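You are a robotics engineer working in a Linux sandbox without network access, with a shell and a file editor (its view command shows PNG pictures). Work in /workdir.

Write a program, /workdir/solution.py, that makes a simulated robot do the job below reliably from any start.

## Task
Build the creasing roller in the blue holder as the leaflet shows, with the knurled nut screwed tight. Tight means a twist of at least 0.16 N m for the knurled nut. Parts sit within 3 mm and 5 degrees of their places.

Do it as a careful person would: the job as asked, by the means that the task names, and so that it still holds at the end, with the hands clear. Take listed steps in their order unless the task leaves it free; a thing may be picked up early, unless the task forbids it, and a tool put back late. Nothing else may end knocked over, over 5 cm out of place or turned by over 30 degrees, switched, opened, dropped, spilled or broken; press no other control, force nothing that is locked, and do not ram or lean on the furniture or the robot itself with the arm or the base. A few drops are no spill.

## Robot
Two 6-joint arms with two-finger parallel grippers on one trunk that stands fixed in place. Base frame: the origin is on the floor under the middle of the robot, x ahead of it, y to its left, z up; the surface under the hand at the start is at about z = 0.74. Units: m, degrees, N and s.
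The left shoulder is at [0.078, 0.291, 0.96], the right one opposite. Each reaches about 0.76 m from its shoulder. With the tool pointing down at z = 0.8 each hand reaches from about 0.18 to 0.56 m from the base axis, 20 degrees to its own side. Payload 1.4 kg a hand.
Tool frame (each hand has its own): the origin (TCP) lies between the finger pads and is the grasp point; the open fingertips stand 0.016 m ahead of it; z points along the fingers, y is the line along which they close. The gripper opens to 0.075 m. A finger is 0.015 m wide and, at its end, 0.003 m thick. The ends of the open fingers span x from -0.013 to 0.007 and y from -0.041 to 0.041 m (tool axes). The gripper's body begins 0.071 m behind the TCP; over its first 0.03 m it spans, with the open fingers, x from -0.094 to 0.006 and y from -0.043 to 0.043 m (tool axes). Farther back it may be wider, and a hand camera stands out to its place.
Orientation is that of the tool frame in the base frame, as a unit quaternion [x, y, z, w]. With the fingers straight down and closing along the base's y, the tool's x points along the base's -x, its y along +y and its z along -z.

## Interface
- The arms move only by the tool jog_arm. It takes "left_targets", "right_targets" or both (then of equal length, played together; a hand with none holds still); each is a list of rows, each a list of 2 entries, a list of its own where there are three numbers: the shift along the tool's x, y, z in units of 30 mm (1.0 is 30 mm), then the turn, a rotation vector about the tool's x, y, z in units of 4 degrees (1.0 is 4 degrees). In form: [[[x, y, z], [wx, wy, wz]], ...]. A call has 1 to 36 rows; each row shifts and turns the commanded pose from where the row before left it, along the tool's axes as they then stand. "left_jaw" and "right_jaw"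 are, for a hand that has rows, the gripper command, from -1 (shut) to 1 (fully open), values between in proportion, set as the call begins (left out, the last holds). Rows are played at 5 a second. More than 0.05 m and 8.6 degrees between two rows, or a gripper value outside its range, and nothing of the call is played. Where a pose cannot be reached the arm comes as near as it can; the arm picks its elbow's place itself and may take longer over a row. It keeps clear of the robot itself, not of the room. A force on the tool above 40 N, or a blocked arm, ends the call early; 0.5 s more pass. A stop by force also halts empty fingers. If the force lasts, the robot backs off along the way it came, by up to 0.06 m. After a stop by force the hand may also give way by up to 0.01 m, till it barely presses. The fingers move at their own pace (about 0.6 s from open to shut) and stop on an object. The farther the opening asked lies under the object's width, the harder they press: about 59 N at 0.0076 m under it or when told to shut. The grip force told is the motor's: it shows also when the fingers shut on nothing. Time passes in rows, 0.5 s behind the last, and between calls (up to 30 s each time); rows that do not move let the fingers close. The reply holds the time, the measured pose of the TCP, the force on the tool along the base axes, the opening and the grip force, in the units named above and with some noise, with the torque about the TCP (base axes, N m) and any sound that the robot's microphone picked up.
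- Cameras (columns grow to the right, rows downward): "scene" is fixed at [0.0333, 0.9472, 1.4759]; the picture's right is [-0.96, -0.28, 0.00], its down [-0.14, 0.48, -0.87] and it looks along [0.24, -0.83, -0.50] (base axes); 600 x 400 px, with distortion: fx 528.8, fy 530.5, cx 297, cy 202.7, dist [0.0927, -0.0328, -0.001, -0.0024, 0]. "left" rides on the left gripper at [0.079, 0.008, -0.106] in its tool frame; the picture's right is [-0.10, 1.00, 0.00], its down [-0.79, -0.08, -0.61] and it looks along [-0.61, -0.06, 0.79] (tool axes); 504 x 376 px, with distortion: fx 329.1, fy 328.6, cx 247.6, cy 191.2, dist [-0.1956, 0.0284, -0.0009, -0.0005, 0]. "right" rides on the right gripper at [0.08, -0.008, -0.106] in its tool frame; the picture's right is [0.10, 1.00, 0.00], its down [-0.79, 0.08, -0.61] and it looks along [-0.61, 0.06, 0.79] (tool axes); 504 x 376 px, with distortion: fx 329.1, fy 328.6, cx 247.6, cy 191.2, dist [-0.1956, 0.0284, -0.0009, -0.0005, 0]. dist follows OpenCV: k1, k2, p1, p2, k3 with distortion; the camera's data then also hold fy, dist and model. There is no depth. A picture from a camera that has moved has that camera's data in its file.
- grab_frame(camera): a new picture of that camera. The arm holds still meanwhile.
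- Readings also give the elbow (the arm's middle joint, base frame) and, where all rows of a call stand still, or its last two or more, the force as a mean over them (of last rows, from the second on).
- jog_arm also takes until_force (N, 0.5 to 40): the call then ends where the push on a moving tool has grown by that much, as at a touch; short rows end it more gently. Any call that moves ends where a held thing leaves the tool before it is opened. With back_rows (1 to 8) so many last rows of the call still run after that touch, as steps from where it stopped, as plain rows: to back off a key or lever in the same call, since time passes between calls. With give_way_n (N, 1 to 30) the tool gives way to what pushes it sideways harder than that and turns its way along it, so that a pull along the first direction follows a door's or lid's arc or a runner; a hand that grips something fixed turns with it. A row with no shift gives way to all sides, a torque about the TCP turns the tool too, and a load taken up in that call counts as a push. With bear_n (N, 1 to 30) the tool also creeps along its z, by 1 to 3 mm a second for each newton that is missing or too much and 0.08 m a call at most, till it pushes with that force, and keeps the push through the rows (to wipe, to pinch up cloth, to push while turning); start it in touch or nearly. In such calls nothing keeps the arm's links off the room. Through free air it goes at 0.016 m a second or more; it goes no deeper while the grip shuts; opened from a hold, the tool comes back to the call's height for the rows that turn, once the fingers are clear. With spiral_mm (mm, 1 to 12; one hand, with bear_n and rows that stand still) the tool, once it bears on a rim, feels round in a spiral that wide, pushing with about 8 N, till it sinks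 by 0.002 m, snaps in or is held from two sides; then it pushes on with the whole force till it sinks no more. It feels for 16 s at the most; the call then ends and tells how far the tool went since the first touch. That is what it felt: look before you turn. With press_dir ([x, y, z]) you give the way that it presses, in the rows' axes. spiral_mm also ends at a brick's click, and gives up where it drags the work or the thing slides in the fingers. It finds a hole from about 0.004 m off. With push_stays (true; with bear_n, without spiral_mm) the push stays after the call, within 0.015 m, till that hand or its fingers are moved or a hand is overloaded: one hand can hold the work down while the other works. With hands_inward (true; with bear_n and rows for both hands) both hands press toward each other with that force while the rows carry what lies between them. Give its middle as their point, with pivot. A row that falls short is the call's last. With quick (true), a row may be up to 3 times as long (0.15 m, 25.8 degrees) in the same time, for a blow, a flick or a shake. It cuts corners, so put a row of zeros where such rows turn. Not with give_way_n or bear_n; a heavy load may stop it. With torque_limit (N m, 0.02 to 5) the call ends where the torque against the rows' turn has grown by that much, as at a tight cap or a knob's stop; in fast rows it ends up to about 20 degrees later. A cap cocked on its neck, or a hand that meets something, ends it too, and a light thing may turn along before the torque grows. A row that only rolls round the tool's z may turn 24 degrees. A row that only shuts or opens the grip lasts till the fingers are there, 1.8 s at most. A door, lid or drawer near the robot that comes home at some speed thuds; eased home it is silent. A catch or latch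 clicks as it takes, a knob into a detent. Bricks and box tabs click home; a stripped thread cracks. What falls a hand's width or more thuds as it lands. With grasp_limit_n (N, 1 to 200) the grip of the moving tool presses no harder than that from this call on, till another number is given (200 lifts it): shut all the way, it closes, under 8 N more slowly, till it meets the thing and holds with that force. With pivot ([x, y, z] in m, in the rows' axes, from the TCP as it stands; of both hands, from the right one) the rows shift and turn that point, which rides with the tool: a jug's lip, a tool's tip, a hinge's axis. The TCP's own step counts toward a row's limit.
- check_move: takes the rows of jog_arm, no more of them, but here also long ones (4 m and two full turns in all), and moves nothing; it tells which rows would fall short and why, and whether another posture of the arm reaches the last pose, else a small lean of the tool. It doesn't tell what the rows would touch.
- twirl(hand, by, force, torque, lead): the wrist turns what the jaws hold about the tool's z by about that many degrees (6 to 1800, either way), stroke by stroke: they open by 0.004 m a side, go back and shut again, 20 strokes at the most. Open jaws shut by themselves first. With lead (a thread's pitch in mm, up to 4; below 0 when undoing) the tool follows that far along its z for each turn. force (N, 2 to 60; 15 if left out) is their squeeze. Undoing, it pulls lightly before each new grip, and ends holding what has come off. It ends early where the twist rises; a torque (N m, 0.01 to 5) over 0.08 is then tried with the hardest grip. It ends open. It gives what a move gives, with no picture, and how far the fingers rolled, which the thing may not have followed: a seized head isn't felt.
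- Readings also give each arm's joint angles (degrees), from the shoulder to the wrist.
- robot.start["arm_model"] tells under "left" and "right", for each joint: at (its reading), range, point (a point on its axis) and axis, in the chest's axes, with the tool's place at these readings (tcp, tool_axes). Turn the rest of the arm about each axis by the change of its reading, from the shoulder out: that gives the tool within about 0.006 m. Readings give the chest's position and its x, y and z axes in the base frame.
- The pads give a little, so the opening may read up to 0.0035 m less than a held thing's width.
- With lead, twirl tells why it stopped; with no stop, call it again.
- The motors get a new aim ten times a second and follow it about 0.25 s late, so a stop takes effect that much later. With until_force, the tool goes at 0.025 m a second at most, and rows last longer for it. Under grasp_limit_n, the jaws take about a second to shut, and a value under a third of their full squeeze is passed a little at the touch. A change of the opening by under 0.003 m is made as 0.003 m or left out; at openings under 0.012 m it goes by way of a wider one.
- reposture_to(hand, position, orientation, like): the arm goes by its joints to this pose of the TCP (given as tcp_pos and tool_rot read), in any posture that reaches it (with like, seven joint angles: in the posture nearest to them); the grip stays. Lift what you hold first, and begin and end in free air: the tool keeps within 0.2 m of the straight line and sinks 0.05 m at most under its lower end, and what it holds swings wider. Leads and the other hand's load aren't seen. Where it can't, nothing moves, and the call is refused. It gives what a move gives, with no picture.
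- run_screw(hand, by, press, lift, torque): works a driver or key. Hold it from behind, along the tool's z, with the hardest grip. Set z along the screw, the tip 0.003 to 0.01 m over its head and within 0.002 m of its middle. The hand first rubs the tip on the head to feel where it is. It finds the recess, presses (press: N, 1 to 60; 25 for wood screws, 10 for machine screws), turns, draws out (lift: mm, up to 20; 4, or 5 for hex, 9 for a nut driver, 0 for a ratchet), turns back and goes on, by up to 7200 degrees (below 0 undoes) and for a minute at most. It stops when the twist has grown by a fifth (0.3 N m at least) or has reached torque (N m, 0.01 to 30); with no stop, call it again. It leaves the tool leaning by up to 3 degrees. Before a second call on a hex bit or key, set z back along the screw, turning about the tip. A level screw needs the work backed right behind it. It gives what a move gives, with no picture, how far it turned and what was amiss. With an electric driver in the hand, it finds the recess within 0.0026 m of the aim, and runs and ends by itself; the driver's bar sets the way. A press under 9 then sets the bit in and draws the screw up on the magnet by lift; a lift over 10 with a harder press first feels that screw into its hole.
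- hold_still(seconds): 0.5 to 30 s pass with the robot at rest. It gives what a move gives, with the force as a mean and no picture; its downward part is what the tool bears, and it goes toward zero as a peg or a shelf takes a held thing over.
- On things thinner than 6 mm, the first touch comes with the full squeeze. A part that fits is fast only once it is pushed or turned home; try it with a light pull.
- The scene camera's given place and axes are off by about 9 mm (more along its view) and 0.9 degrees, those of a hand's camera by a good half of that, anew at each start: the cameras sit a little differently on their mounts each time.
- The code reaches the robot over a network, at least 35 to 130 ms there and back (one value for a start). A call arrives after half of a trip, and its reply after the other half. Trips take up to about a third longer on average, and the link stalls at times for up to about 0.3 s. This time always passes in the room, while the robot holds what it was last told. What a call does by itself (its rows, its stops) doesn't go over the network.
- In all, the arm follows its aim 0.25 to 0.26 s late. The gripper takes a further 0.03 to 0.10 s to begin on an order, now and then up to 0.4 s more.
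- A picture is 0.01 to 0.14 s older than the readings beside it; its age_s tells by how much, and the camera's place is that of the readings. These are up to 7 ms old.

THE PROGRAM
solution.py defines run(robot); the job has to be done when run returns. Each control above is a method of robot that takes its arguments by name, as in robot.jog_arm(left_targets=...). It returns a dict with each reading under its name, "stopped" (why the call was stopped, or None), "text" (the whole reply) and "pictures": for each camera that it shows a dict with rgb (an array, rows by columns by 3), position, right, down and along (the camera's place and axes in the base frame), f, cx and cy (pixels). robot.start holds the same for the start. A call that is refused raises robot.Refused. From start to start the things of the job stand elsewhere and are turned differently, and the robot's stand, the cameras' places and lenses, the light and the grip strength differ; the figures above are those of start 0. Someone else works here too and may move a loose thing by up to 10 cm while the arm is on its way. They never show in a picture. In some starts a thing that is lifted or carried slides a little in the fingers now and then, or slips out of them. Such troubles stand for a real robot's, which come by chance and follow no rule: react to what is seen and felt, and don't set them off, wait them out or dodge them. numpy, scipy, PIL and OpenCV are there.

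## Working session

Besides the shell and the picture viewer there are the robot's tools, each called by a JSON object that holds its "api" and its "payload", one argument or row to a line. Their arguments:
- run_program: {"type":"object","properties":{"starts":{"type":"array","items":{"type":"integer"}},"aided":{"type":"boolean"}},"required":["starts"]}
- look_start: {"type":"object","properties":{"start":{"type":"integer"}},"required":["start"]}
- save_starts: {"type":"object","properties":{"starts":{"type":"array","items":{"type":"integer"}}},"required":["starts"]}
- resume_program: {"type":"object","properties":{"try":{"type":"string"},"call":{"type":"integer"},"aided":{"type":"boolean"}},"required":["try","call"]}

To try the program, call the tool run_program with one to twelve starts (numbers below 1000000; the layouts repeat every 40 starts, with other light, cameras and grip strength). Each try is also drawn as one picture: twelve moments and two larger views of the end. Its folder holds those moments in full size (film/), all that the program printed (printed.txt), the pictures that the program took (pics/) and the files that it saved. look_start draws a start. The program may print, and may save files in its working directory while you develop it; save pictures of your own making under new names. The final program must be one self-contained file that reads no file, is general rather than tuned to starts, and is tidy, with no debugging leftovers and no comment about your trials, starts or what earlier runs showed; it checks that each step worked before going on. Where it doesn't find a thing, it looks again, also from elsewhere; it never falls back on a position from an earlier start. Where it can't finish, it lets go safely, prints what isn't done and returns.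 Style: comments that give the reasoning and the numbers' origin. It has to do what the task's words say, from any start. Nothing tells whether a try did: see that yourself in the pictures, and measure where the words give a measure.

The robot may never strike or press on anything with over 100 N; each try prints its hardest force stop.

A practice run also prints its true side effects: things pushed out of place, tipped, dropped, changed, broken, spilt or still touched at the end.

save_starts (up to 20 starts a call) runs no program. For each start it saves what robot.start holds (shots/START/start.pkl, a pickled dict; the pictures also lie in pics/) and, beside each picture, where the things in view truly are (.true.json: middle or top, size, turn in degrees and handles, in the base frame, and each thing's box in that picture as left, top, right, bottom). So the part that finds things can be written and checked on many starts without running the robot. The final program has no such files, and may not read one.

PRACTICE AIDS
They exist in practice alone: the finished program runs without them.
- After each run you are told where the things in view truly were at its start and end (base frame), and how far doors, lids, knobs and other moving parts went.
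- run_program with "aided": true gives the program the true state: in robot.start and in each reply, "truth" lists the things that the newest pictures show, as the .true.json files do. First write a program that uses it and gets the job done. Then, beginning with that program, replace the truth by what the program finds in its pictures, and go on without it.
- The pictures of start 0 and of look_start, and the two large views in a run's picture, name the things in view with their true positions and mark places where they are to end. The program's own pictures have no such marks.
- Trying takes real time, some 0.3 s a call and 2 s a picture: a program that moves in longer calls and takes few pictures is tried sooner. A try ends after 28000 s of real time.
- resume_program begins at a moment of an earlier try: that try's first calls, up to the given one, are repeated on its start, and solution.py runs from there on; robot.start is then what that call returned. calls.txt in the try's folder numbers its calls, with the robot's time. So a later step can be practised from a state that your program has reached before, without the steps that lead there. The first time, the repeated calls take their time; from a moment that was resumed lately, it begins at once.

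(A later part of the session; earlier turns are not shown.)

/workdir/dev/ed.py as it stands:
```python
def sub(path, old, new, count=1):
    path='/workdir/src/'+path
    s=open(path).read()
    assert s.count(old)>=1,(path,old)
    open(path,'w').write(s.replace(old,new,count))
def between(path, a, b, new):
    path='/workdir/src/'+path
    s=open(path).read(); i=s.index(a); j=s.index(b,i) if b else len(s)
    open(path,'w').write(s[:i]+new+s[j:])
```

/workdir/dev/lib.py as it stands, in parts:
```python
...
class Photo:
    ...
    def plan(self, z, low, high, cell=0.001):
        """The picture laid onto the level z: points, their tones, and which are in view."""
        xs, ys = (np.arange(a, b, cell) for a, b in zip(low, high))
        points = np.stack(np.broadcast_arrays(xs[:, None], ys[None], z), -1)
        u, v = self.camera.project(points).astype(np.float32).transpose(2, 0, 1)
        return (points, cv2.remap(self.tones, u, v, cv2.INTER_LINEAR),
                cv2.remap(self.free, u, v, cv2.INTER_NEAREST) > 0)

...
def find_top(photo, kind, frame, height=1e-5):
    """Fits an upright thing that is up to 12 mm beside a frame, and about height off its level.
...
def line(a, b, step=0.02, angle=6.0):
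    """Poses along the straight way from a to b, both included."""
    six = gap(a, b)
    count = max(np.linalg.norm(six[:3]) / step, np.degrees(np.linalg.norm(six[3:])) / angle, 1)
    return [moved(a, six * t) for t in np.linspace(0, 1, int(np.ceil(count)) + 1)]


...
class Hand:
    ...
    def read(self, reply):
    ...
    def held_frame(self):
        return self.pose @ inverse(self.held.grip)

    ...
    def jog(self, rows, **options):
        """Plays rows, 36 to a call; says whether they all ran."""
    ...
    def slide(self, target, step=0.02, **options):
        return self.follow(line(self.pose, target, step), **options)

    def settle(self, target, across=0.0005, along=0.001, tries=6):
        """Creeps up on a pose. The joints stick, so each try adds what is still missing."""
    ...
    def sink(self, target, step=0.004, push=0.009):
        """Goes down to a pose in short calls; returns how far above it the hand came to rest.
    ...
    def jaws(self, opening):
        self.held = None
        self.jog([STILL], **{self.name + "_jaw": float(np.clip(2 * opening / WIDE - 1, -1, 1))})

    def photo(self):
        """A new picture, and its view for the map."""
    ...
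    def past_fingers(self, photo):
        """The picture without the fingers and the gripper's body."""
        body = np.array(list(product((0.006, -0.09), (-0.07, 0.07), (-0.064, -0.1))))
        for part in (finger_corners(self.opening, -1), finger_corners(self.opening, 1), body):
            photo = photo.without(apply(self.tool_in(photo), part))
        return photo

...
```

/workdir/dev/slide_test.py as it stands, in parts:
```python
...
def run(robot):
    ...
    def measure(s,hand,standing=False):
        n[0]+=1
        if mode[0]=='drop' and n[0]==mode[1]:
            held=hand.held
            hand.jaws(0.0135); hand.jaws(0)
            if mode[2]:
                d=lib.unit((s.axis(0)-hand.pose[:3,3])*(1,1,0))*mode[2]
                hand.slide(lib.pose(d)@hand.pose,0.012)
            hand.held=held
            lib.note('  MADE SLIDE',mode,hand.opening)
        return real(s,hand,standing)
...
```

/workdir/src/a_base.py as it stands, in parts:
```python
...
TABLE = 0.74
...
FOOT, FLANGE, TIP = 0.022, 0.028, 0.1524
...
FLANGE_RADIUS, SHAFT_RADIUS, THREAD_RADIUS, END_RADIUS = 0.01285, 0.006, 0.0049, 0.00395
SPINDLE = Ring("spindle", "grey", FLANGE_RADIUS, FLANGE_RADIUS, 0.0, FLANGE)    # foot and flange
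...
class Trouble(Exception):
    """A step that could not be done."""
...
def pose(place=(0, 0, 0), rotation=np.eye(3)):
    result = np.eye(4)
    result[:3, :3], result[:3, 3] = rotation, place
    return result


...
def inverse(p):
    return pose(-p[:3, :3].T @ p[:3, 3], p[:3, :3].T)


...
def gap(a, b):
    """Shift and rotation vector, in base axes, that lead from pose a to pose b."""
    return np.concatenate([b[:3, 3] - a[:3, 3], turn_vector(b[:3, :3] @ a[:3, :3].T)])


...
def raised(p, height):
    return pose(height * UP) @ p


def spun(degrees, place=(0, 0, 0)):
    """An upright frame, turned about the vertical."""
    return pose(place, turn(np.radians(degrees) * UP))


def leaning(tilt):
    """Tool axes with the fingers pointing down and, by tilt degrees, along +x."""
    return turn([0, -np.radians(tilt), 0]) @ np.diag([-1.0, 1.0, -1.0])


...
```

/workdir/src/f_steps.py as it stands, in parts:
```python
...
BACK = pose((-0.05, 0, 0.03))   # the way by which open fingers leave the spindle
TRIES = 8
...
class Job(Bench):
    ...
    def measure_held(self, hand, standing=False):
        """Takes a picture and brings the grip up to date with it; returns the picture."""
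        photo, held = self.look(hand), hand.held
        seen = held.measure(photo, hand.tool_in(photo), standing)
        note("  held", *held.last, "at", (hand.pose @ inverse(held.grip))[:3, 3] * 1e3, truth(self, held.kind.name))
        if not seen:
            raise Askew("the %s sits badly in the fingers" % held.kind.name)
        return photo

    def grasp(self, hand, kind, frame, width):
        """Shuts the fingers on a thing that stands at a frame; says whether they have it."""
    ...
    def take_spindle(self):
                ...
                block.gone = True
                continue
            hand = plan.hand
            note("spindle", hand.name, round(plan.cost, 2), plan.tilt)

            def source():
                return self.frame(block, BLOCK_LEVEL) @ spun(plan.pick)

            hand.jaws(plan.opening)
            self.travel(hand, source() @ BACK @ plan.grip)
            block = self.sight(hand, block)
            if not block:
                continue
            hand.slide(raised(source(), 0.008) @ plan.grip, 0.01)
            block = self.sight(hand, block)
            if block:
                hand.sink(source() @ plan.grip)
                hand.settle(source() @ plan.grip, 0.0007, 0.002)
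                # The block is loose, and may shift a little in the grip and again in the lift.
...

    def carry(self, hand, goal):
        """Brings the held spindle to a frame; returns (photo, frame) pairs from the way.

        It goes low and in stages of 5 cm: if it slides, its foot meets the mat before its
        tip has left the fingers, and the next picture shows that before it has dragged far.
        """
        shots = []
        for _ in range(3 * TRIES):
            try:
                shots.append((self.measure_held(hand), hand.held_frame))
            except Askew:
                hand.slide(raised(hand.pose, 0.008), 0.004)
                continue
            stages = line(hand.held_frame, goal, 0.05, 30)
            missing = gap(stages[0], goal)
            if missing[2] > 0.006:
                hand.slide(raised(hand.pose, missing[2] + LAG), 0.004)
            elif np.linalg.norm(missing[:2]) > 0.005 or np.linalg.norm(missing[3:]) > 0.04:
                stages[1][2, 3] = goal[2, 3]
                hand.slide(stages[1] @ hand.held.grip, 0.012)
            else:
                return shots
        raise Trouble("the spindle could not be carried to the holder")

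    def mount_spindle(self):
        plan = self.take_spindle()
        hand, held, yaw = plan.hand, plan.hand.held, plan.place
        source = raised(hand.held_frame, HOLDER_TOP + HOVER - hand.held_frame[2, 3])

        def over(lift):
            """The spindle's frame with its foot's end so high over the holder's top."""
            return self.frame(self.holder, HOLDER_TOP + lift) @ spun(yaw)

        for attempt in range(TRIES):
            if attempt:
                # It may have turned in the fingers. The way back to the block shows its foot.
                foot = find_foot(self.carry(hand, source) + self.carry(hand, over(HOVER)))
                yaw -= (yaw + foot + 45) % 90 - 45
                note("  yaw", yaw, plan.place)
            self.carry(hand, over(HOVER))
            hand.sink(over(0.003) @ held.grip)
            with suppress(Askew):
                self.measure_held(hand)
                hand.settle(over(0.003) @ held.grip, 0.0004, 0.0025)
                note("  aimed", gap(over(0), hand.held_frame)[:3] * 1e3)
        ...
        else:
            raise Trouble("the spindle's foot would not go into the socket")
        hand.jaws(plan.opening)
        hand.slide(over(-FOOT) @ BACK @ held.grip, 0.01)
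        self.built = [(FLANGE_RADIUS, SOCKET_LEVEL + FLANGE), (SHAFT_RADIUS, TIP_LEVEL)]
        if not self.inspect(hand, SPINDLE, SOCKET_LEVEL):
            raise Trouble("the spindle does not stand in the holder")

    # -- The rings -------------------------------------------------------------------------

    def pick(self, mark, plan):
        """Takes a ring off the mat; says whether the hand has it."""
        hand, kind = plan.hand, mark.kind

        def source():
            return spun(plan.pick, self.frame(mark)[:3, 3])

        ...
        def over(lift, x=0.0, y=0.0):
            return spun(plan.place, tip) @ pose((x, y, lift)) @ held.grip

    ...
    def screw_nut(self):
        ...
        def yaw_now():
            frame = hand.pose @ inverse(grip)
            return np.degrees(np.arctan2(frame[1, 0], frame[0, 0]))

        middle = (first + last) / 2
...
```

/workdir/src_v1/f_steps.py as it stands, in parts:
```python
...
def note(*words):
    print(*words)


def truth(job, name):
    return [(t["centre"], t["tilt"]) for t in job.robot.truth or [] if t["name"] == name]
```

```bash
cd /workdir; python - <<'EOF'
import sys; sys.path.insert(0,'dev')
from ed import *
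between('f_steps.py','    def carry(self, hand, goal):','            stages = line(hand.held_frame', '''    def regrip(self, plan):
        """Leaves the spindle standing on the mat, down to which it has slid, and grips it anew."""
        print("Trying again: the spindle slid down to the mat.")
        hand, frame = plan.hand, plan.hand.held_frame
        grip = raised(hand.held.grip, frame[2, 3] - TABLE)
        frame = spun(yaw_of(frame), (*frame[:2, 3], TABLE))
        # On its small foot it only stays up if it leans by under 5 degrees.
        hand.settle(raised(frame, 0.004) @ grip, 0.001, 0.002)
        hand.sink(raised(frame, -0.01) @ grip, 0.003, 0.006)
        note("  stood", frame[:3, 3] * 1e3, gap(frame, hand.pose @ inverse(grip)) * (1e3, 1e3, 1e3, 57, 57, 57), truth(self, "spindle"))
        hand.jaws(plan.opening)
        hand.sink(frame @ plan.grip, 0.01)
        fit = find_top(hand.past_fingers(hand.photo()[0]), SPINDLE, frame)
        note("  standing", fit.support, fit.values * 1e3, truth(self, "spindle"))
        frame = frame @ pose((*fit.values[:2], 0))
        hand.settle(frame @ plan.grip, 0.0007, 0.002)
        if not self.grasp(hand, SPINDLE, frame, 2 * SHAFT_RADIUS):
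            raise Trouble("the spindle could not be gripped anew")

    def carry(self, plan, goal):
        """Brings the held spindle to a frame; returns (photo, frame) pairs from the way.

        It goes low and in stages of 5 cm: if it slides, its foot meets the mat before its
        tip has left the fingers, and the next picture shows that before it has dragged far.
        """
        hand, shots = plan.hand, []
        for _ in range(3 * TRIES):
            try:
                shots.append((self.measure_held(hand), hand.held_frame))
            except Askew:
                # It takes a slide of over 4 cm to bring the flange to the picture's edge.
                self.regrip(plan)
                continue
            if hand.held_frame[2, 3] < TABLE + 0.006:
                self.regrip(plan)
                continue
''')
sub('f_steps.py','self.carry(hand, ','self.carry(plan, ',5)
sub('f_steps.py','''            frame = hand.pose @ inverse(grip)
            return np.degrees(np.arctan2(frame[1, 0], frame[0, 0]))
''','''            return yaw_of(hand.pose @ inverse(grip))
''')
sub('a_base.py','''def leaning(tilt):''','''def yaw_of(frame):
    return np.degrees(np.arctan2(frame[1, 0], frame[0, 0]))


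def leaning(tilt):''')
s=open('src/f_steps.py').read()
i=s.index('    def mount_spindle'); j=s.index('    # -- The rings')
t=s[i:j].replace('hand, held, yaw = plan.hand, plan.hand.held, plan.place','hand, yaw = plan.hand, plan.place').replace('held.grip','hand.held.grip')
t=t.replace('''        hand.jaws(plan.opening)
        hand.slide(over(-FOOT) @ BACK @ hand.held.grip, 0.01)
''','''        away = over(-FOOT) @ BACK @ hand.held.grip
        hand.jaws(plan.opening)
        hand.slide(away, 0.01)
''')
open('src/f_steps.py','w').write(s[:i]+t+s[j:])
print(t)
EOF
bash dev/build.sh
python - <<'EOF'
s=open('/workdir/dev/slide_test.py').read()
s=s.replace(s[s.index('MODES='):s.index('def run')],"MODES=[('drop',5,0),('drop',5,0.025),('drop',6,0.04),('drop',5,0.04),('drop',6,0.01),('drop',6,0.025)]\n")
s=s.replace("hand.jaws(0.0135); hand.jaws(0)","hand.jaws(0.0135); hand.jog([lib.STILL]*2); hand.jaws(0)")
open('/workdir/dev/slide_test.py','w').write(s)
EOF
rm -f /tmp/mode_k; cp dev/slide_test.py solution.py
```

```text
    def mount_spindle(self):
        plan = self.take_spindle()
        hand, yaw = plan.hand, plan.place
        source = raised(hand.held_frame, HOLDER_TOP + HOVER - hand.held_frame[2, 3])

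        def over(lift):
            """The spindle's frame with its foot's end so high over the holder's top."""
            return self.frame(self.holder, HOLDER_TOP + lift) @ spun(yaw)

        for attempt in range(TRIES):
            if attempt:
                # It may have turned in the fingers. The way back to the block shows its foot.
                foot = find_foot(self.carry(plan, source) + self.carry(plan, over(HOVER)))
                yaw -= (yaw + foot + 45) % 90 - 45
                note("  yaw", yaw, plan.place)
            self.carry(plan, over(HOVER))
            hand.sink(over(0.003) @ hand.held.grip)
            with suppress(Askew):
                self.measure_held(hand)
                hand.settle(over(0.003) @ hand.held.grip, 0.0004, 0.0025)
                note("  aimed", gap(over(0), hand.held_frame)[:3] * 1e3)
                if hand.sink(over(-0.008) @ hand.held.grip, 0.003) > 0.004:
                    hand.feel(0.003)
                    note("  felt", gap(over(0), hand.held_frame)[:3] * 1e3)
                hand.sink(over(-FOOT - 0.001) @ hand.held.grip, 0.005)
                # It is only let go where a picture shows at least half of its foot in the socket.
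                self.measure_held(hand)
                if hand.held_frame[2, 3] < HOLDER_TOP - FOOT / 2:
                    break
        else:
            raise Trouble("the spindle's foot would not go into the socket")
        away = over(-FOOT) @ BACK @ hand.held.grip
        hand.jaws(plan.opening)
        hand.slide(away, 0.01)
        self.built = [(FLANGE_RADIUS, SOCKET_LEVEL + FLANGE), (SHAFT_RADIUS, TIP_LEVEL)]
        if not self.inspect(hand, SPINDLE, SOCKET_LEVEL):
            raise Trouble("the spindle does not stand in the holder")
```

{"api": "run_program", "payload": {
  "starts": [228,260,202,204,218,215,223,207],
  "aided": true
}}

```text
start 228: the program ran to its end; ended at 508 s after 470 calls; force stops 0; side effects: none; picture: runs/052_start228/film.png
truly, at the start (base frame, m): steel spindle middle [0.533, 0.095, 0.824], turned -81.0 degrees; feed wheel middle [0.326, 0.067, 0.749], turned 170.0 degrees; short spacer middle [0.568, -0.104, 0.748], turned -70.0 degrees; creasing wheel middle [0.464, -0.222, 0.747], turned -176.0 degrees; long spacer middle [0.406, -0.017, 0.756], turned -157.0 degrees; creasing wheel middle [0.332, -0.101, 0.747], turned -172.0 degrees; steel collar middle [0.531, -0.194, 0.746], turned 115.0 degrees; knurled nut middle [0.476, -0.135, 0.747], turned -86.0 degrees; spindle block middle [0.533, 0.095, 0.755], turned -81.0 degrees; gusset envelope right flap middle [0.449, 0.331, 0.741], turned to -0.0 degrees (shut 90.0, open 0.0); gusset envelope right gusset middle [0.449, 0.36, 0.741], turned to -0.0 degrees (shut 90.0, open 0.0); gusset envelope bottom flap middle [0.333, 0.45, 0.741], turned to 0.0 degrees (shut 90.0, open 0.0); gusset envelope bottom gusset middle [0.381, 0.45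, 0.741], turned to 0.0 degrees (shut 90.0, open 0.0); gusset envelope middle [0.449, 0.45, 0.741], turned -90.0 degrees
truly, at the end (base frame, m): steel spindle middle [0.319, -0.018, 0.816], turned -93.0 degrees; feed wheel middle [0.326, 0.067, 0.749], turned 170.0 degrees; short spacer middle [0.568, -0.104, 0.748], turned -70.0 degrees; creasing wheel middle [0.464, -0.222, 0.747], turned -176.0 degrees; long spacer middle [0.406, -0.017, 0.756], turned -157.0 degrees; creasing wheel middle [0.332, -0.101, 0.747], turned -172.0 degrees; steel collar middle [0.531, -0.194, 0.746], turned 115.0 degrees; knurled nut middle [0.476, -0.135, 0.747], turned -86.0 degrees; spindle block middle [0.527, 0.098, 0.755], turned -81.0 degrees; gusset envelope right flap middle [0.449, 0.331, 0.741], turned to -0.0 degrees (shut 90.0, open 0.0); gusset envelope right gusset middle [0.449, 0.36, 0.741], turned to -0.0 degrees (shut 90.0, open 0.0)
truly, parts that move: gusset envelope right flap turns from 90 (shut) to 0 (open) degrees: -0 at the start, -0 to -0 on the way, -0 at the end; gusset envelope right gusset turns from 90 (shut) to 0 (open) degrees: -0 at the start, -0 to -0 on the way, -0 at the end; gusset envelope bottom flap turns from 90 (shut) to 0 (open) degrees: 0 at the start, 0 to 0 on the way, 0 at the end; gusset envelope bottom gusset turns from 90 (shut) to 0 (open) degrees: 0 at the start, 0 to 0 on the way, 0 at the end; gusset envelope top gusset turns from 90 (shut) to 0 (open) degrees: 0 at the start, 0 to 0 on the way, 0 at the end; gusset envelope top flap turns from 90 (shut) to 0 (open) degrees: 0 at the start, 0 to 0 on the way, 0 at the end; gusset envelope left gusset turns from 90 (shut) to 0 (open) degrees: -0 at the start, -0 to -0 on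 the way, -0 at the end; gusset envelope left flap turns from 90 (shut) to 0 (open) degrees: -0 at the start, -0 to -0 on the way, -0 at the end
Trying again: the spindle slid down to the mat.
Trying again: the spindle slid down to the mat.
Trying again: the spindle slid down to the mat.
Trying again: the spindle slid down to the mat.
Trying again: the spindle slid down to the mat.
Trying again: the spindle slid down to the mat.
Trying again: the spindle slid down to the mat.
Trying again: the spindle slid down to the mat.
Trying again: the spindle slid down to the mat.
Trying again: the spindle slid down to the mat.
Trying again: the spindle slid down to the mat.
Trying again: the spindle slid down to the mat.
Trying again: the spindle slid down to the mat.
Trying again: the spindle slid down to the mat.
Trying again: the spindle slid down to the mat.
Trying again: the spindle slid down to the mat.
Trying again: the spindle slid down to the mat.
Trying again: the spindle slid down to the mat.
Trying again: the spindle slid down to the mat.
Trying again: the spindle slid down to the mat.
Trying again: the spindle slid down to the mat.
Could not put the spindle into the holder: the spindle could not be carried to the holder.
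Not done: put the spindle into the holder; put the feed wheel on; put the short spacer on; put the creasing wheel on; put the long spacer on; put the creasing wheel on; put the steel collar on; put the knurled nut on; screw the nut tight; take the hands away.
Could not take the hands away: the spindle slipped out of the fingers.

start 260: the program ran to its end; ended at 210 s after 122 calls; force stops 0; side effects: none; picture: runs/052_start260/film.png
truly, at the start (base frame, m): steel spindle middle [0.554, 0.139, 0.824], turned -128.0 degrees; feed wheel middle [0.593, -0.013, 0.749], turned -32.0 degrees; short spacer middle [0.486, -0.24, 0.748], turned 53.0 degrees; creasing wheel middle [0.411, -0.111, 0.747], turned -89.0 degrees; long spacer middle [0.326, 0.117, 0.756], turned 139.0 degrees; creasing wheel middle [0.588, -0.117, 0.747], turned -144.0 degrees; steel collar middle [0.462, -0.358, 0.746], turned 175.0 degrees; knurled nut middle [0.453, 0.097, 0.747], turned 166.0 degrees; spindle block middle [0.554, 0.139, 0.755], turned -128.0 degrees; gusset envelope right flap middle [0.449, 0.331, 0.741], turned to -0.0 degrees (shut 90.0, open 0.0); gusset envelope right gusset middle [0.449, 0.36, 0.741], turned to -0.0 degrees (shut 90.0, open 0.0); gusset envelope bottom flap middle [0.333, 0.45, 0.741], turned to 0.0 degrees (shut 90.0, open 0.0); gusset envelope bottom gusset middle [0.381, 0.45, 0.741], turned to 0.0 degrees (shut 90.0, open 0.0); gusset envelope middle [0.449, 0.45, 0.741], turned -90.0 degrees
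truly, at the end (base frame, m): steel spindle middle [0.487, -0.05, 0.828], turned -178.0 degrees; feed wheel middle [0.593, -0.013, 0.749], turned -32.0 degrees; short spacer middle [0.486, -0.24, 0.748], turned 53.0 degrees; creasing wheel middle [0.411, -0.111, 0.747], turned -89.0 degrees; long spacer middle [0.326, 0.117, 0.756], turned 139.0 degrees; creasing wheel middle [0.588, -0.117, 0.747], turned -144.0 degrees; steel collar middle [0.462, -0.358, 0.746], turned 175.0 degrees; knurled nut middle [0.453, 0.097, 0.747], turned 166.0 degrees; gusset envelope bottom flap middle [0.333, 0.45, 0.741], turned to 0.0 degrees (shut 90.0, open 0.0); gusset envelope bottom gusset middle [0.381, 0.45, 0.741], turned to 0.0 degrees (shut 90.0, open 0.0); gusset envelope right gusset middle [0.449, 0.36, 0.741], turned to -0.0 degrees (shut 90.0, open 0.0); gusset envelope right flap middle [0.449, 0.331, 0.741], turned to -0.0 degrees (shut 90.0, open 0.0); gusset envelope middle [0.449, 0.45, 0.741], turned -90.0 degrees; gusset envelope left gusset middle [0.449, 0.54, 0.741], turned to -0.0 degrees (shut 90.0, open 0.0); gusset envelope left flap middle [0.449, 0.569, 0.741], turned to -0.0 degrees (shut 90.0, open 0.0); gusset envelope top gusset middle [0.519, 0.45, 0.741], turned to 0.0 degrees (shut 90.0, open 0.0)
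truly, parts that move: gusset envelope right flap turns from 90 (shut) to 0 (open) degrees: -0 at the start, -0 to -0 on the way, -0 at the end; gusset envelope right gusset turns from 90 (shut) to 0 (open) degrees: -0 at the start, -0 to -0 on the way, -0 at the end; gusset envelope bottom flap turns from 90 (shut) to 0 (open) degrees: 0 at the start, 0 to 0 on the way, 0 at the end; gusset envelope bottom gusset turns from 90 (shut) to 0 (open) degrees: 0 at the start, 0 to 0 on the way, 0 at the end; gusset envelope top gusset turns from 90 (shut) to 0 (open) degrees: 0 at the start, 0 to 0 on the way, 0 at the end; gusset envelope top flap turns from 90 (shut) to 0 (open) degrees: 0 at the start, 0 to 0 on the way, 0 at the end; gusset envelope tab turns from 90 (shut) to 0 (open) degrees: 0 at the start, 0 to 0 on the way, 0 at the end; gusset envelope left gusset turns from 90 (shut) to 0 (open) degrees: -0 at the start, -0 to -0 on the way, -0 at the end
The creasing roller is built and its nut is tight.

start 202: the program ran to its end; ended at 121 s after 62 calls; force stops 0; side effects: none; picture: runs/052_start202/film.png
truly, at the start (base frame, m): steel spindle middle [0.478, 0.198, 0.824], turned -96.0 degrees; feed wheel middle [0.583, 0.308, 0.749], turned 139.0 degrees; short spacer middle [0.52, 0.014, 0.748], turned 72.0 degrees; creasing wheel middle [0.587, 0.036, 0.747], turned 38.0 degrees; long spacer middle [0.364, 0.291, 0.756], turned -38.0 degrees; creasing wheel middle [0.392, 0.112, 0.747], turned -31.0 degrees; steel collar middle [0.514, -0.092, 0.746], turned 49.0 degrees; knurled nut middle [0.582, 0.169, 0.747], turned -149.0 degrees; spindle block middle [0.478, 0.198, 0.755], turned -96.0 degrees; gusset envelope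 right flap middle [0.449, 0.481, 0.741], turned to -0.0 degrees (shut 90.0, open 0.0); gusset envelope right gusset middle [0.449, 0.51, 0.741], turned to -0.0 degrees (shut 90.0, open 0.0); gusset envelope bottom flap middle [0.333, 0.6, 0.741], turned to 0.0 degrees (shut 90.0, open 0.0); gusset envelope bottom gusset middle [0.381, 0.6, 0.741], turned to 0.0 degrees (shut 90.0, open 0.0)
truly, at the end (base frame, m): steel spindle middle [0.38, 0.155, 0.75], turned -94.0 degrees; feed wheel middle [0.583, 0.308, 0.749], turned 139.0 degrees; short spacer middle [0.52, 0.014, 0.748], turned 72.0 degrees; creasing wheel middle [0.587, 0.036, 0.747], turned 38.0 degrees; long spacer middle [0.364, 0.291, 0.756], turned -38.0 degrees; creasing wheel middle [0.392, 0.112, 0.747], turned -31.0 degrees; steel collar middle [0.514, -0.092, 0.746], turned 49.0 degrees; knurled nut middle [0.582, 0.169, 0.747], turned -149.0 degrees; spindle block middle [0.475, 0.199, 0.755], turned -96.0 degrees
truly, parts that move: gusset envelope right flap turns from 90 (shut) to 0 (open) degrees: -0 at the start, -0 to -0 on the way, -0 at the end; gusset envelope right gusset turns from 90 (shut) to 0 (open) degrees: -0 at the start, -0 to -0 on the way, -0 at the end; gusset envelope bottom flap turns from 90 (shut) to 0 (open) degrees: 0 at the start, 0 to 0 on the way, 0 at the end; gusset envelope bottom gusset turns from 90 (shut) to 0 (open) degrees: 0 at the start, 0 to 0 on the way, 0 at the end; gusset envelope top gusset turns from 90 (shut) to 0 (open) degrees: 0 at the start, 0 to 0 on the way, 0 at the end; gusset envelope top flap turns from 90 (shut) to 0 (open) degrees: 0 at the start, 0 to 0 on the way, 0 at the end; gusset envelope left gusset turns from 90 (shut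) to 0 (open) degrees: -0 at the start, -0 to -0 on the way, -0 at the end
Could not put the spindle into the holder: the spindle slipped out of the fingers.
Not done: put the spindle into the holder; put the feed wheel on; put the short spacer on; put the creasing wheel on; put the long spacer on; put the creasing wheel on; put the steel collar on; put the knurled nut on; screw the nut tight; take the hands away.

start 204: the program ran to its end; ended at 118 s after 57 calls; force stops 0; side effects: none; picture: runs/052_start204/film.png
truly, at the start (base frame, m): steel spindle middle [0.401, 0.296, 0.824], turned -124.0 degrees; feed wheel middle [0.405, 0.202, 0.749], turned -165.0 degrees; short spacer middle [0.494, -0.12, 0.748], turned -178.0 degrees; creasing wheel middle [0.41, -0.223, 0.747], turned -147.0 degrees; long spacer middle [0.506, 0.065, 0.756], turned -69.0 degrees; creasing wheel middle [0.589, 0.117, 0.747], turned -80.0 degrees; steel collar middle [0.545, -0.035, 0.746], turned 174.0 degrees; knurled nut middle [0.3, 0.133, 0.747], turned -86.0 degrees; spindle block middle [0.401, 0.296, 0.755], turned -124.0 degrees; gusset envelope right flap middle [0.399, 0.481, 0.741], turned to -0.0 degrees (shut 90.0, open 0.0); gusset envelope right gusset middle [0.399, 0.51, 0.741], turned to -0.0 degrees (shut 90.0, open 0.0); gusset envelope bottom gusset middle [0.331, 0.6, 0.741], turned to 0.0 degrees (shut 90.0, open 0.0); gusset envelope middle [0.399, 0.6, 0.741], turned -90.0 degrees; gusset envelope bottom flap middle [0.283, 0.6, 0.741], turned to 0.0 degrees (shut 90.0, open 0.0); gusset envelope top gusset middle [0.469, 0.6, 0.741], turned to 0.0 degrees (shut 90.0, open 0.0)
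truly, at the end (base frame, m): steel spindle middle [0.55, 0.148, 0.75], turned -162.0 degrees; feed wheel middle [0.405, 0.202, 0.749], turned -165.0 degrees; short spacer middle [0.494, -0.12, 0.748], turned -178.0 degrees; creasing wheel middle [0.41, -0.223, 0.747], turned -147.0 degrees; long spacer middle [0.506, 0.065, 0.756], turned -69.0 degrees; creasing wheel middle [0.589, 0.117, 0.747], turned -80.0 degrees; steel collar middle [0.545, -0.035, 0.746], turned 174.0 degrees; knurled nut middle [0.3, 0.133, 0.747], turned -86.0 degrees; spindle block middle [0.399, 0.297, 0.755], turned -124.0 degrees; gusset envelope bottom flap middle [0.283, 0.6, 0.741], turned to 0.0 degrees (shut 90.0, open 0.0); gusset envelope bottom gusset middle [0.331, 0.6, 0.741], turned to 0.0 degrees (shut 90.0, open 0.0); gusset envelope middle [0.399, 0.6, 0.741], turned -90.0 degrees; gusset envelope top gusset middle [0.469, 0.6, 0.741], turned to 0.0 degrees (shut 90.0, open 0.0); gusset envelope top flap middle [0.504, 0.6, 0.741], turned to 0.0 degrees (shut 90.0, open 0.0); gusset envelope left gusset middle [0.399, 0.69, 0.741], turned to -0.0 degrees (shut 90.0, open 0.0)
truly, parts that move: gusset envelope right flap turns from 90 (shut) to 0 (open) degrees: -0 at the start, -0 to -0 on the way, -0 at the end; gusset envelope right gusset turns from 90 (shut) to 0 (open) degrees: -0 at the start, -0 to -0 on the way, -0 at the end; gusset envelope bottom gusset turns from 90 (shut) to 0 (open) degrees: 0 at the start, 0 to 0 on the way, 0 at the end; gusset envelope bottom flap turns from 90 (shut) to 0 (open) degrees: 0 at the start, 0 to 0 on the way, 0 at the end; gusset envelope top gusset turns from 90 (shut) to 0 (open) degrees: 0 at the start, 0 to 0 on the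 way, 0 at the end; gusset envelope top flap turns from 90 (shut) to 0 (open) degrees: 0 at the start, 0 to 0 on the way, 0 at the end; gusset envelope tab turns from 90 (shut) to 0 (open) degrees: 0 at the start, 0 to 0 on the way, 0 at the end; gusset envelope left gusset turns from 90 (shut) to 0 (open) degrees: -0 at the start, -0 to -0 on the way, -0 at the end
Trying again: the spindle slid down to the mat.
Could not put the spindle into the holder: the spindle slipped out of the fingers.
Not done: put the spindle into the holder; put the feed wheel on; put the short spacer on; put the creasing wheel on; put the long spacer on; put the creasing wheel on; put the steel collar on; put the knurled nut on; screw the nut tight; take the hands away.

start 218: the program ran to its end; ended at 482 s after 434 calls; force stops 0; side effects: none; picture: runs/052_start218/film.png
truly, at the start (base frame, m): steel spindle middle [0.457, 0.147, 0.824], turned -88.0 degrees; feed wheel middle [0.331, 0.166, 0.749], turned 117.0 degrees; short spacer middle [0.559, -0.152, 0.748], turned -92.0 degrees; creasing wheel middle [0.517, -0.009, 0.747], turned 38.0 degrees; long spacer middle [0.365, 0.243, 0.756], turned -115.0 degrees; creasing wheel middle [0.489, 0.067, 0.747], turned -85.0 degrees; steel collar middle [0.204, -0.006, 0.746], turned 21.0 degrees; knurled nut middle [0.305, 0.049, 0.747], turned 63.0 degrees; spindle block middle [0.457, 0.147, 0.755], turned -88.0 degrees; gusset envelope right flap middle [0.349, 0.381, 0.741], turned to -0.0 degrees (shut 90.0, open 0.0); gusset envelope right gusset middle [0.349, 0.41, 0.741], turned to -0.0 degrees (shut 90.0, open 0.0); gusset envelope middle [0.349, 0.5, 0.741], turned -90.0 degrees;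 gusset envelope bottom gusset middle [0.281, 0.5, 0.741], turned to 0.0 degrees (shut 90.0, open 0.0); gusset envelope top gusset middle [0.419, 0.5, 0.741], turned to 0.0 degrees (shut 90.0, open 0.0); gusset envelope bottom flap middle [0.233, 0.5, 0.741], turned to 0.0 degrees (shut 90.0, open 0.0); gusset envelope top flap middle [0.455, 0.5, 0.741], turned to 0.0 degrees (shut 90.0, open 0.0)
truly, at the end (base frame, m): steel spindle middle [0.337, 0.067, 0.75], turned -26.0 degrees; feed wheel middle [0.331, 0.166, 0.749], turned 117.0 degrees; short spacer middle [0.559, -0.152, 0.748], turned -92.0 degrees; creasing wheel middle [0.517, -0.009, 0.747], turned 38.0 degrees; long spacer middle [0.365, 0.243, 0.756], turned -115.0 degrees; creasing wheel middle [0.489, 0.067, 0.747], turned -85.0 degrees; steel collar middle [0.204, -0.006, 0.746], turned 21.0 degrees; knurled nut middle [0.305, 0.051, 0.747], turned 66.0 degrees; gusset envelope right flap middle [0.349, 0.381, 0.741], turned to -0.0 degrees (shut 90.0, open 0.0); gusset envelope right gusset middle [0.349, 0.41, 0.741], turned to -0.0 degrees (shut 90.0, open 0.0); gusset envelope bottom gusset middle [0.281, 0.5, 0.741], turned to 0.0 degrees (shut 90.0, open 0.0); gusset envelope bottom flap middle [0.233, 0.5, 0.741], turned to 0.0 degrees (shut 90.0, open 0.0); gusset envelope middle [0.349, 0.5, 0.741], turned -90.0 degrees; gusset envelope top gusset middle [0.419, 0.5, 0.741], turned to 0.0 degrees (shut 90.0, open 0.0); gusset envelope top flap middle [0.455, 0.5, 0.741], turned to 0.0 degrees (shut 90.0, open 0.0); gusset envelope tab middle [0.492, 0.5, 0.741], turned to 0.0 degrees (shut 90.0, open 0.0)
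truly, parts that move: gusset envelope right flap turns from 90 (shut) to 0 (open) degrees: -0 at the start, -0 to -0 on the way, -0 at the end; gusset envelope right gusset turns from 90 (shut) to 0 (open) degrees: -0 at the start, -0 to -0 on the way, -0 at the end; gusset envelope bottom gusset turns from 90 (shut) to 0 (open) degrees: 0 at the start, 0 to 0 on the way, 0 at the end; gusset envelope top gusset turns from 90 (shut) to 0 (open) degrees: 0 at the start, 0 to 0 on the way, 0 at the end; gusset envelope bottom flap turns from 90 (shut) to 0 (open) degrees: 0 at the start, 0 to 0 on the way, 0 at the end; gusset envelope top flap turns from 90 (shut) to 0 (open) degrees: 0 at the start, 0 to 0 on the way, 0 at the end; gusset envelope tab turns from 90 (shut) to 0 (open) degrees: 0 at the start, 0 to 0 on the way, 0 at the end; gusset envelope left gusset turns from 90 (shut) to 0 (open) degrees: -0 at the start, -0 to -0 on the way, -0 at the end
Trying again: the spindle slid down to the mat.
Trying again: the spindle slid down to the mat.
Trying again: the spindle slid down to the mat.
Trying again: the spindle slid down to the mat.
Trying again: the spindle slid down to the mat.
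Trying again: the spindle slid down to the mat.
Trying again: the spindle slid down to the mat.
Trying again: the spindle slid down to the mat.
Trying again: the spindle slid down to the mat.
Trying again: the spindle slid down to the mat.
Trying again: the spindle slid down to the mat.
Trying again: the spindle slid down to the mat.
Trying again: the spindle slid down to the mat.
Trying again: the spindle slid down to the mat.
Trying again: the spindle slid down to the mat.
Trying again: the spindle slid down to the mat.
Trying again: the spindle slid down to the mat.
Trying again: the spindle slid down to the mat.
Trying again: the spindle slid down to the mat.
Trying again: the spindle slid down to the mat.
Trying again: the spindle slid down to the mat.
Trying again: the spindle slid down to the mat.
Could not put the spindle into the holder: the spindle could not be carried to the holder.
Not done: put the spindle into the holder; put the feed wheel on; put the short spacer on; put the creasing wheel on; put the long spacer on; put the creasing wheel on; put the steel collar on; put the knurled nut on; screw the nut tight; take the hands away.

start 215: the program ran to its end; ended at 115 s after 59 calls; force stops 0; side effects: none; picture: runs/052_start215/film.png
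truly, at the start (base frame, m): steel spindle middle [0.468, 0.211, 0.824], turned -102.0 degrees; feed wheel middle [0.455, 0.335, 0.749], turned 152.0 degrees; short spacer middle [0.388, 0.071, 0.748], turned -14.0 degrees; creasing wheel middle [0.647, -0.121, 0.747], turned 176.0 degrees; long spacer middle [0.598, 0.105, 0.756], turned 122.0 degrees; creasing wheel middle [0.515, -0.046, 0.747], turned 107.0 degrees; steel collar middle [0.314, -0.008, 0.746], turned 44.0 degrees; knurled nut middle [0.44, -0.082, 0.747], turned 159.0 degrees; spindle block middle [0.468, 0.211, 0.755], turned -102.0 degrees; gusset envelope right flap middle [0.449, 0.431, 0.741], turned to -0.0 degrees (shut 90.0, open 0.0); gusset envelope right gusset middle [0.449, 0.46, 0.741], turned to -0.0 degrees (shut 90.0, open 0.0); gusset envelope bottom flap middle [0.333, 0.55, 0.741], turned to 0.0 degrees (shut 90.0, open 0.0); gusset envelope bottom gusset middle [0.381, 0.55, 0.741], turned to 0.0 degrees (shut 90.0, open 0.0); gusset envelope middle [0.449, 0.55, 0.741], turned -90.0 degrees; gusset envelope top gusset middle [0.519, 0.55, 0.741], turned to 0.0 degrees (shut 90.0, open 0.0)
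truly, at the end (base frame, m): steel spindle middle [0.403, 0.152, 0.75], turned -127.0 degrees; feed wheel middle [0.455, 0.335, 0.749], turned 152.0 degrees; short spacer middle [0.388, 0.071, 0.748], turned -14.0 degrees; creasing wheel middle [0.647, -0.121, 0.747], turned 176.0 degrees; long spacer middle [0.598, 0.105, 0.756], turned 122.0 degrees; creasing wheel middle [0.515, -0.046, 0.747], turned 107.0 degrees; steel collar middle [0.314, -0.008, 0.746], turned 44.0 degrees; knurled nut middle [0.44, -0.082, 0.747], turned 159.0 degrees; gusset envelope bottom flap middle [0.333, 0.55, 0.741], turned to 0.0 degrees (shut 90.0, open 0.0); gusset envelope right flap middle [0.449, 0.431, 0.741], turned to -0.0 degrees (shut 90.0, open 0.0); gusset envelope right gusset middle [0.449, 0.46, 0.741], turned to -0.0 degrees (shut 90.0, open 0.0); gusset envelope bottom gusset middle [0.381, 0.55, 0.741], turned to 0.0 degrees (shut 90.0, open 0.0); spindle block middle [0.465, 0.212, 0.755], turned -102.0 degrees; gusset envelope middle [0.449, 0.55, 0.741], turned -90.0 degrees; gusset envelope top gusset middle [0.519, 0.55, 0.741], turned to 0.0 degrees (shut 90.0, open 0.0); gusset envelope left gusset middle [0.449, 0.64, 0.741], turned to -0.0 degrees (shut 90.0, open 0.0)
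truly, parts that move: gusset envelope right flap turns from 90 (shut) to 0 (open) degrees: -0 at the start, -0 to -0 on the way, -0 at the end; gusset envelope right gusset turns from 90 (shut) to 0 (open) degrees: -0 at the start, -0 to -0 on the way, -0 at the end; gusset envelope bottom flap turns from 90 (shut) to 0 (open) degrees: 0 at the start, 0 to 0 on the way, 0 at the end; gusset envelope bottom gusset turns from 90 (shut) to 0 (open) degrees: 0 at the start, 0 to 0 on the way, 0 at the end; gusset envelope top gusset turns from 90 (shut) to 0 (open) degrees: 0 at the start, 0 to 0 on the way, 0 at the end; gusset envelope top flap turns from 90 (shut) to 0 (open) degrees: 0 at the start, 0 to 0 on the way, 0 at the end; gusset envelope left gusset turns from 90 (shut) to 0 (open) degrees: -0 at the start, -0 to -0 on the way, -0 at the end
Trying again: the spindle slid down to the mat.
Could not put the spindle into the holder: the spindle slipped out of the fingers.
Not done: put the spindle into the holder; put the feed wheel on; put the short spacer on; put the creasing wheel on; put the long spacer on; put the creasing wheel on; put the steel collar on; put the knurled nut on; screw the nut tight; take the hands away.

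start 223: the program ran to its end; ended at 121 s after 60 calls; force stops 0; side effects: none; picture: runs/052_start223/film.png
truly, at the start (base frame, m): steel spindle middle [0.469, 0.129, 0.824], turned -61.0 degrees; feed wheel middle [0.568, 0.073, 0.749], turned 46.0 degrees; short spacer middle [0.362, 0.026, 0.748], turned -136.0 degrees; creasing wheel middle [0.552, -0.327, 0.747], turned 146.0 degrees; long spacer middle [0.596, -0.036, 0.756], turned 80.0 degrees; creasing wheel middle [0.431, 0.008, 0.747], turned -128.0 degrees; steel collar middle [0.325, -0.254, 0.746], turned -11.0 degrees; knurled nut middle [0.545, -0.237, 0.747], turned 108.0 degrees; spindle block middle [0.469, 0.129, 0.755], turned -61.0 degrees; gusset envelope right flap middle [0.449, 0.331, 0.741], turned to -0.0 degrees (shut 90.0, open 0.0); gusset envelope right gusset middle [0.449, 0.36, 0.741], turned to -0.0 degrees (shut 90.0, open 0.0); gusset envelope bottom flap middle [0.333, 0.45, 0.741], turned to 0.0 degrees (shut 90.0, open 0.0); gusset envelope bottom gusset middle [0.381, 0.45, 0.741], turned to 0.0 degrees (shut 90.0, open 0.0); gusset envelope middle [0.449, 0.45, 0.741], turned -90.0 degrees; gusset envelope top gusset middle [0.519, 0.45, 0.741], turned to 0.0 degrees (shut 90.0, open 0.0)
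truly, at the end (base frame, m): steel spindle middle [0.557, 0.102, 0.75], turned 95.0 degrees; feed wheel middle [0.568, 0.073, 0.749], turned 46.0 degrees; short spacer middle [0.362, 0.026, 0.748], turned -136.0 degrees; creasing wheel middle [0.552, -0.327, 0.747], turned 146.0 degrees; long spacer middle [0.596, -0.036, 0.756], turned 80.0 degrees; creasing wheel middle [0.431, 0.008, 0.747], turned -128.0 degrees; steel collar middle [0.325, -0.254, 0.746], turned -11.0 degrees; knurled nut middle [0.545, -0.237, 0.747], turned 108.0 degrees; gusset envelope bottom flap middle [0.333, 0.45, 0.741], turned to 0.0 degrees (shut 90.0, open 0.0); gusset envelope bottom gusset middle [0.381, 0.45, 0.741], turned to 0.0 degrees (shut 90.0, open 0.0); gusset envelope right gusset middle [0.449, 0.36, 0.741], turned to -0.0 degrees (shut 90.0, open 0.0); gusset envelope right flap middle [0.449, 0.331, 0.741], turned to -0.0 degrees (shut 90.0, open 0.0); gusset envelope middle [0.449, 0.45, 0.741], turned -90.0 degrees; gusset envelope left gusset middle [0.449, 0.54, 0.741], turned to -0.0 degrees (shut 90.0, open 0.0); gusset envelope top gusset middle [0.519, 0.45, 0.741], turned to 0.0 degrees (shut 90.0, open 0.0); gusset envelope left flap middle [0.449, 0.569, 0.741], turned to -0.0 degrees (shut 90.0, open 0.0)
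truly, parts that move: gusset envelope right flap turns from 90 (shut) to 0 (open) degrees: -0 at the start, -0 to -0 on the way, -0 at the end; gusset envelope right gusset turns from 90 (shut) to 0 (open) degrees: -0 at the start, -0 to -0 on the way, -0 at the end; gusset envelope bottom flap turns from 90 (shut) to 0 (open) degrees: 0 at the start, 0 to 0 on the way, 0 at the end; gusset envelope bottom gusset turns from 90 (shut) to 0 (open) degrees: 0 at the start, 0 to 0 on the way, 0 at the end; gusset envelope top gusset turns from 90 (shut) to 0 (open) degrees: 0 at the start, 0 to 0 on the way, 0 at the end; gusset envelope top flap turns from 90 (shut) to 0 (open) degrees: 0 at the start, 0 to 0 on the way, 0 at the end; gusset envelope left gusset turns from 90 (shut) to 0 (open) degrees: -0 at the start, -0 to -0 on the way, -0 at the end; gusset envelope left flap turns from 90 (shut) to 0 (open) degrees: -0 at the start, -0 to -0 on the way, -0 at the end
Trying again: the spindle slid down to the mat.
Could not put the spindle into the holder: the spindle slipped out of the fingers.
Not done: put the spindle into the holder; put the feed wheel on; put the short spacer on; put the creasing wheel on; put the long spacer on; put the creasing wheel on; put the steel collar on; put the knurled nut on; screw the nut tight; take the hands away.

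start 207: the program ran to its end; ended at 119 s after 58 calls; force stops 0; side effects: none; picture: runs/052_start207/film.png
truly, at the start (base frame, m): steel spindle middle [0.335, 0.133, 0.824], turned -108.0 degrees; feed wheel middle [0.552, 0.072, 0.749], turned -149.0 degrees; short spacer middle [0.477, -0.135, 0.748], turned -80.0 degrees; creasing wheel middle [0.308, -0.095, 0.747], turned 164.0 degrees; long spacer middle [0.498, -0.063, 0.756], turned 84.0 degrees; creasing wheel middle [0.206, -0.231, 0.747], turned -52.0 degrees; steel collar middle [0.308, -0.015, 0.746], turned 39.0 degrees; knurled nut middle [0.244, -0.096, 0.747], turned 1.0 degrees; spindle block middle [0.335, 0.133, 0.755], turned -108.0 degrees; gusset envelope right flap middle [0.349, 0.381, 0.741], turned to -0.0 degrees (shut 90.0, open 0.0); gusset envelope right gusset middle [0.349, 0.41, 0.741], turned to -0.0 degrees (shut 90.0, open 0.0); leaflet middle [0.718, -0.066, 0.873], turned -89.0 degrees
truly, at the end (base frame, m): steel spindle middle [0.478, 0.052, 0.75], turned -12.0 degrees; feed wheel middle [0.552, 0.072, 0.749], turned -149.0 degrees; short spacer middle [0.477, -0.135, 0.748], turned -80.0 degrees; creasing wheel middle [0.308, -0.095, 0.747], turned 164.0 degrees; long spacer middle [0.498, -0.063, 0.756], turned 84.0 degrees; creasing wheel middle [0.206, -0.231, 0.747], turned -52.0 degrees; steel collar middle [0.308, -0.015, 0.746], turned 39.0 degrees; knurled nut middle [0.244, -0.096, 0.747], turned 1.0 degrees; gusset envelope right flap middle [0.349, 0.381, 0.741], turned to -0.0 degrees (shut 90.0, open 0.0); gusset envelope right gusset middle [0.349, 0.41, 0.741], turned to -0.0 degrees (shut 90.0, open 0.0);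 gusset envelope bottom flap middle [0.233, 0.5, 0.741], turned to 0.0 degrees (shut 90.0, open 0.0); gusset envelope bottom gusset middle [0.281, 0.5, 0.741], turned to 0.0 degrees (shut 90.0, open 0.0); gusset envelope middle [0.349, 0.5, 0.741], turned -90.0 degrees; gusset envelope top gusset middle [0.419, 0.5, 0.741], turned to 0.0 degrees (shut 90.0, open 0.0); gusset envelope top flap middle [0.455, 0.5, 0.741], turned to 0.0 degrees (shut 90.0, open 0.0); spindle block middle [0.332, 0.134, 0.755], turned -108.0 degrees
truly, parts that move: gusset envelope right flap turns from 90 (shut) to 0 (open) degrees: -0 at the start, -0 to -0 on the way, -0 at the end; gusset envelope right gusset turns from 90 (shut) to 0 (open) degrees: -0 at the start, -0 to -0 on the way, -0 at the end; gusset envelope bottom flap turns from 90 (shut) to 0 (open) degrees: 0 at the start, 0 to 0 on the way, 0 at the end; gusset envelope top gusset turns from 90 (shut) to 0 (open) degrees: 0 at the start, 0 to 0 on the way, 0 at the end; gusset envelope top flap turns from 90 (shut) to 0 (open) degrees: 0 at the start, 0 to 0 on the way, 0 at the end; gusset envelope bottom gusset turns from 90 (shut) to 0 (open) degrees: 0 at the start, 0 to 0 on the way, 0 at the end; gusset envelope tab turns from 90 (shut) to 0 (open) degrees: 0 at the start, 0 to 0 on the way, 0 at the end; gusset envelope left gusset turns from 90 (shut) to 0 (open) degrees: -0 at the start, -0 to -0 on the way, -0 at the end
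Trying again: the spindle slid down to the mat.
Could not put the spindle into the holder: the spindle slipped out of the fingers.
Not done: put the spindle into the holder; put the feed wheel on; put the short spacer on; put the creasing wheel on; put the long spacer on; put the creasing wheel on; put the steel collar on; put the knurled nut on; screw the nut tight; take the hands away.
```

```bash
cd /workdir; for r in 228 218 202 204 215 223 207 260; do echo == $r; grep -v "stray" runs/052_start$r/notes.txt | sed -n '/MADE/,/checkpoint 1/p' | head -11 | cut -c1-170; done
```

```text
== 228
52   MADE SLIDE ('drop', 6, 0.04) 0.0086
53   held [ -0.01   0.29 -60.63   2.61   0.  ] 0.4 at [506.03   9.89 797.44] [([0.502, 0.007, 0.817], 3, -79.0)]
63   stood [506.03   9.89 740.  ] [ 0.96 -0.53 -0.09 -0.18 -0.16  0.08] [([0.501, 0.009, 0.817], 3, -79.0)]
73   standing 0.975 [-12.29   2.4   -0.    -0.    -0.04] [([0.498, 0.011, 0.816], 0, -79.0)]
77   grasp 0.011 0.012 49.6
78   held [ 0.76  0.37 -0.46 -0.   -0.01] 0.8 at [496.63  14.08 739.46] [([0.498, 0.011, 0.816], 0, -79.0)]
79   held [ 0.04 -0.02 -0.   -0.   -0.  ] 0.85 at [496.89  13.49 739.43] [([0.498, 0.011, 0.816], 0, -79.0)]
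88   stood [496.89  13.49 740.  ] [ 0.48 -0.45 -0.36 -0.17 -0.41 -0.22] [([0.498, 0.011, 0.816], 0, -79.0)]
92   standing 0.875 [-0.25  0.19 -0.   -0.   -0.04] [([0.498, 0.01, 0.816], 0, -79.0)]
94   grasp 0.011 0.012 50.1
95   held [ 1.09 -0.2  -0.45 -0.   -0.01] 0.825 at [497.32  12.63 739.41] [([0.498, 0.01, 0.816], 0, -79.0)]
== 218
51   MADE SLIDE ('drop', 5, 0) 0.0109
52   held [ -0.2    0.3  -53.52   1.22   0.01] 0.85 at [418.4   76.5  740.15] [([0.421, 0.075, 0.816], 0, -89.0)]
60   stood [418.4  76.5 740. ] [-0.28  0.46  1.48  0.1   0.06  0.1 ] [([0.419, 0.076, 0.818], 1, -89.0)]
68   standing 0.9 [ 0.44  0.36 -0.   -0.   -0.01] [([0.421, 0.076, 0.816], 0, -89.0)]
71   grasp 0.0109 0.012 58.7
72   held [ 0.48 -0.03 -0.45 -0.   -0.01] 0.95 at [419.98  75.91 739.43] [([0.421, 0.075, 0.816], 0, -89.0)]
73   held [-0.    0.   -0.   -0.   -0.03] 0.925 at [420.11  75.85 739.42] [([0.421, 0.075, 0.816], 0, -89.0)]
82   stood [420.11  75.85 740.  ] [ 1.74 -1.02  5.11 -0.3  -0.39  0.02] [([0.422, 0.074, 0.821], 0, -89.0)]
87   standing 0.875 [ 1.19 -0.96 -0.   -0.   -0.01] [([0.422, 0.074, 0.816], 0, -89.0)]
93   grasp 0.0109 0.012 59.1
94   held [ 0.46 -0.19 -0.93 -0.   -0.03] 0.925 at [421.28  74.53 739.31] [([0.422, 0.074, 0.816], 0, -89.0)]
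== 202
57   MADE SLIDE ('drop', 5, 0.025) 0.0
58   held [  0.37   0.56 -21.69   2.6   -0.02] 0.575 at [485.64 106.57 773.92] [([0.38, 0.155, 0.75], 94, -94.0)]
== 204
52   MADE SLIDE ('drop', 6, 0.01) 0.0
53   held [  0.26   0.75 -20.9   22.5   -0.02] 0.45 at [424.99 172.37 795.68] [([0.55, 0.148, 0.75], 94, -162.0)]
== 215
54   MADE SLIDE ('drop', 6, 0.025) 0.0
55   held [-0.12  0.44 -3.42 -2.53  0.01] 0.225 at [485.78  66.93 796.78] [([0.403, 0.152, 0.75], 94, -127.0)]
== 223
55   MADE SLIDE ('drop', 5, 0.04) 0.0
56   held [  0.6   -0.11  20.06 -16.94  -0.02] 0.375 at [478.72  51.14 802.47] [([0.557, 0.102, 0.75], 94, 95.0)]
== 207
53   MADE SLIDE ('drop', 5, 0) 0.0
54   held [ 0.12  0.39 -6.8  -8.65 -0.01] 0.25 at [369.3   39.33 793.17] [([0.454, 0.053, 0.75], 94, -180.0)]
== 260
51   MADE SLIDE ('drop', 5, 0.025) 0.0109
52   held [ -0.82  -0.4  -30.11   1.73   0.05] 0.725 at [525.28  83.55 766.28] [([0.527, 0.082, 0.845], 1, -135.0)]
54   held [-0.07  0.02  0.   -0.    0.05] 0.775 at [524.2   83.62 791.18] [([0.526, 0.082, 0.87], 1, -135.0)]
56   held [ 0.01  0.11  0.   -0.    0.07] 0.65 at [512.18  42.6  794.45] [([0.513, 0.041, 0.873], 0, -149.0)]
58   held [-0.15 -0.06  0.   -0.    0.1 ] 0.75 at [500.65  -3.41 789.91] [([0.5, -0.004, 0.868], 1, -163.0)]
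60   held [-0.09  0.15  0.   -0.    0.06] 0.7 at [485.18 -46.14 786.88] [([0.485, -0.046, 0.866], 1, -177.0)]
63   held [ 0.1   0.03  0.   -0.    0.11] 0.8 at [485.6  -47.54 774.37] [([0.486, -0.047, 0.853], 1, -177.0)]
69   aimed [-0.44  0.73  0.72]
77   held [ 0.09  0.13  0.   -0.    0.1 ] 0.75 at [486.78 -49.66 765.11] [([0.486, -0.048, 0.844], 2, -177.0)]
78   held [-0.02  0.    0.   -0.    0.1 ] 0.725 at [486.75 -49.55 765.03] [([0.486, -0.048, 0.844], 2, -177.0)]
80   held [-0.13  0.21  0.   -0.    0.03] 0.7 at [486.22 -48.83 790.99] [([0.486, -0.048, 0.87], 2, -177.0)]
```

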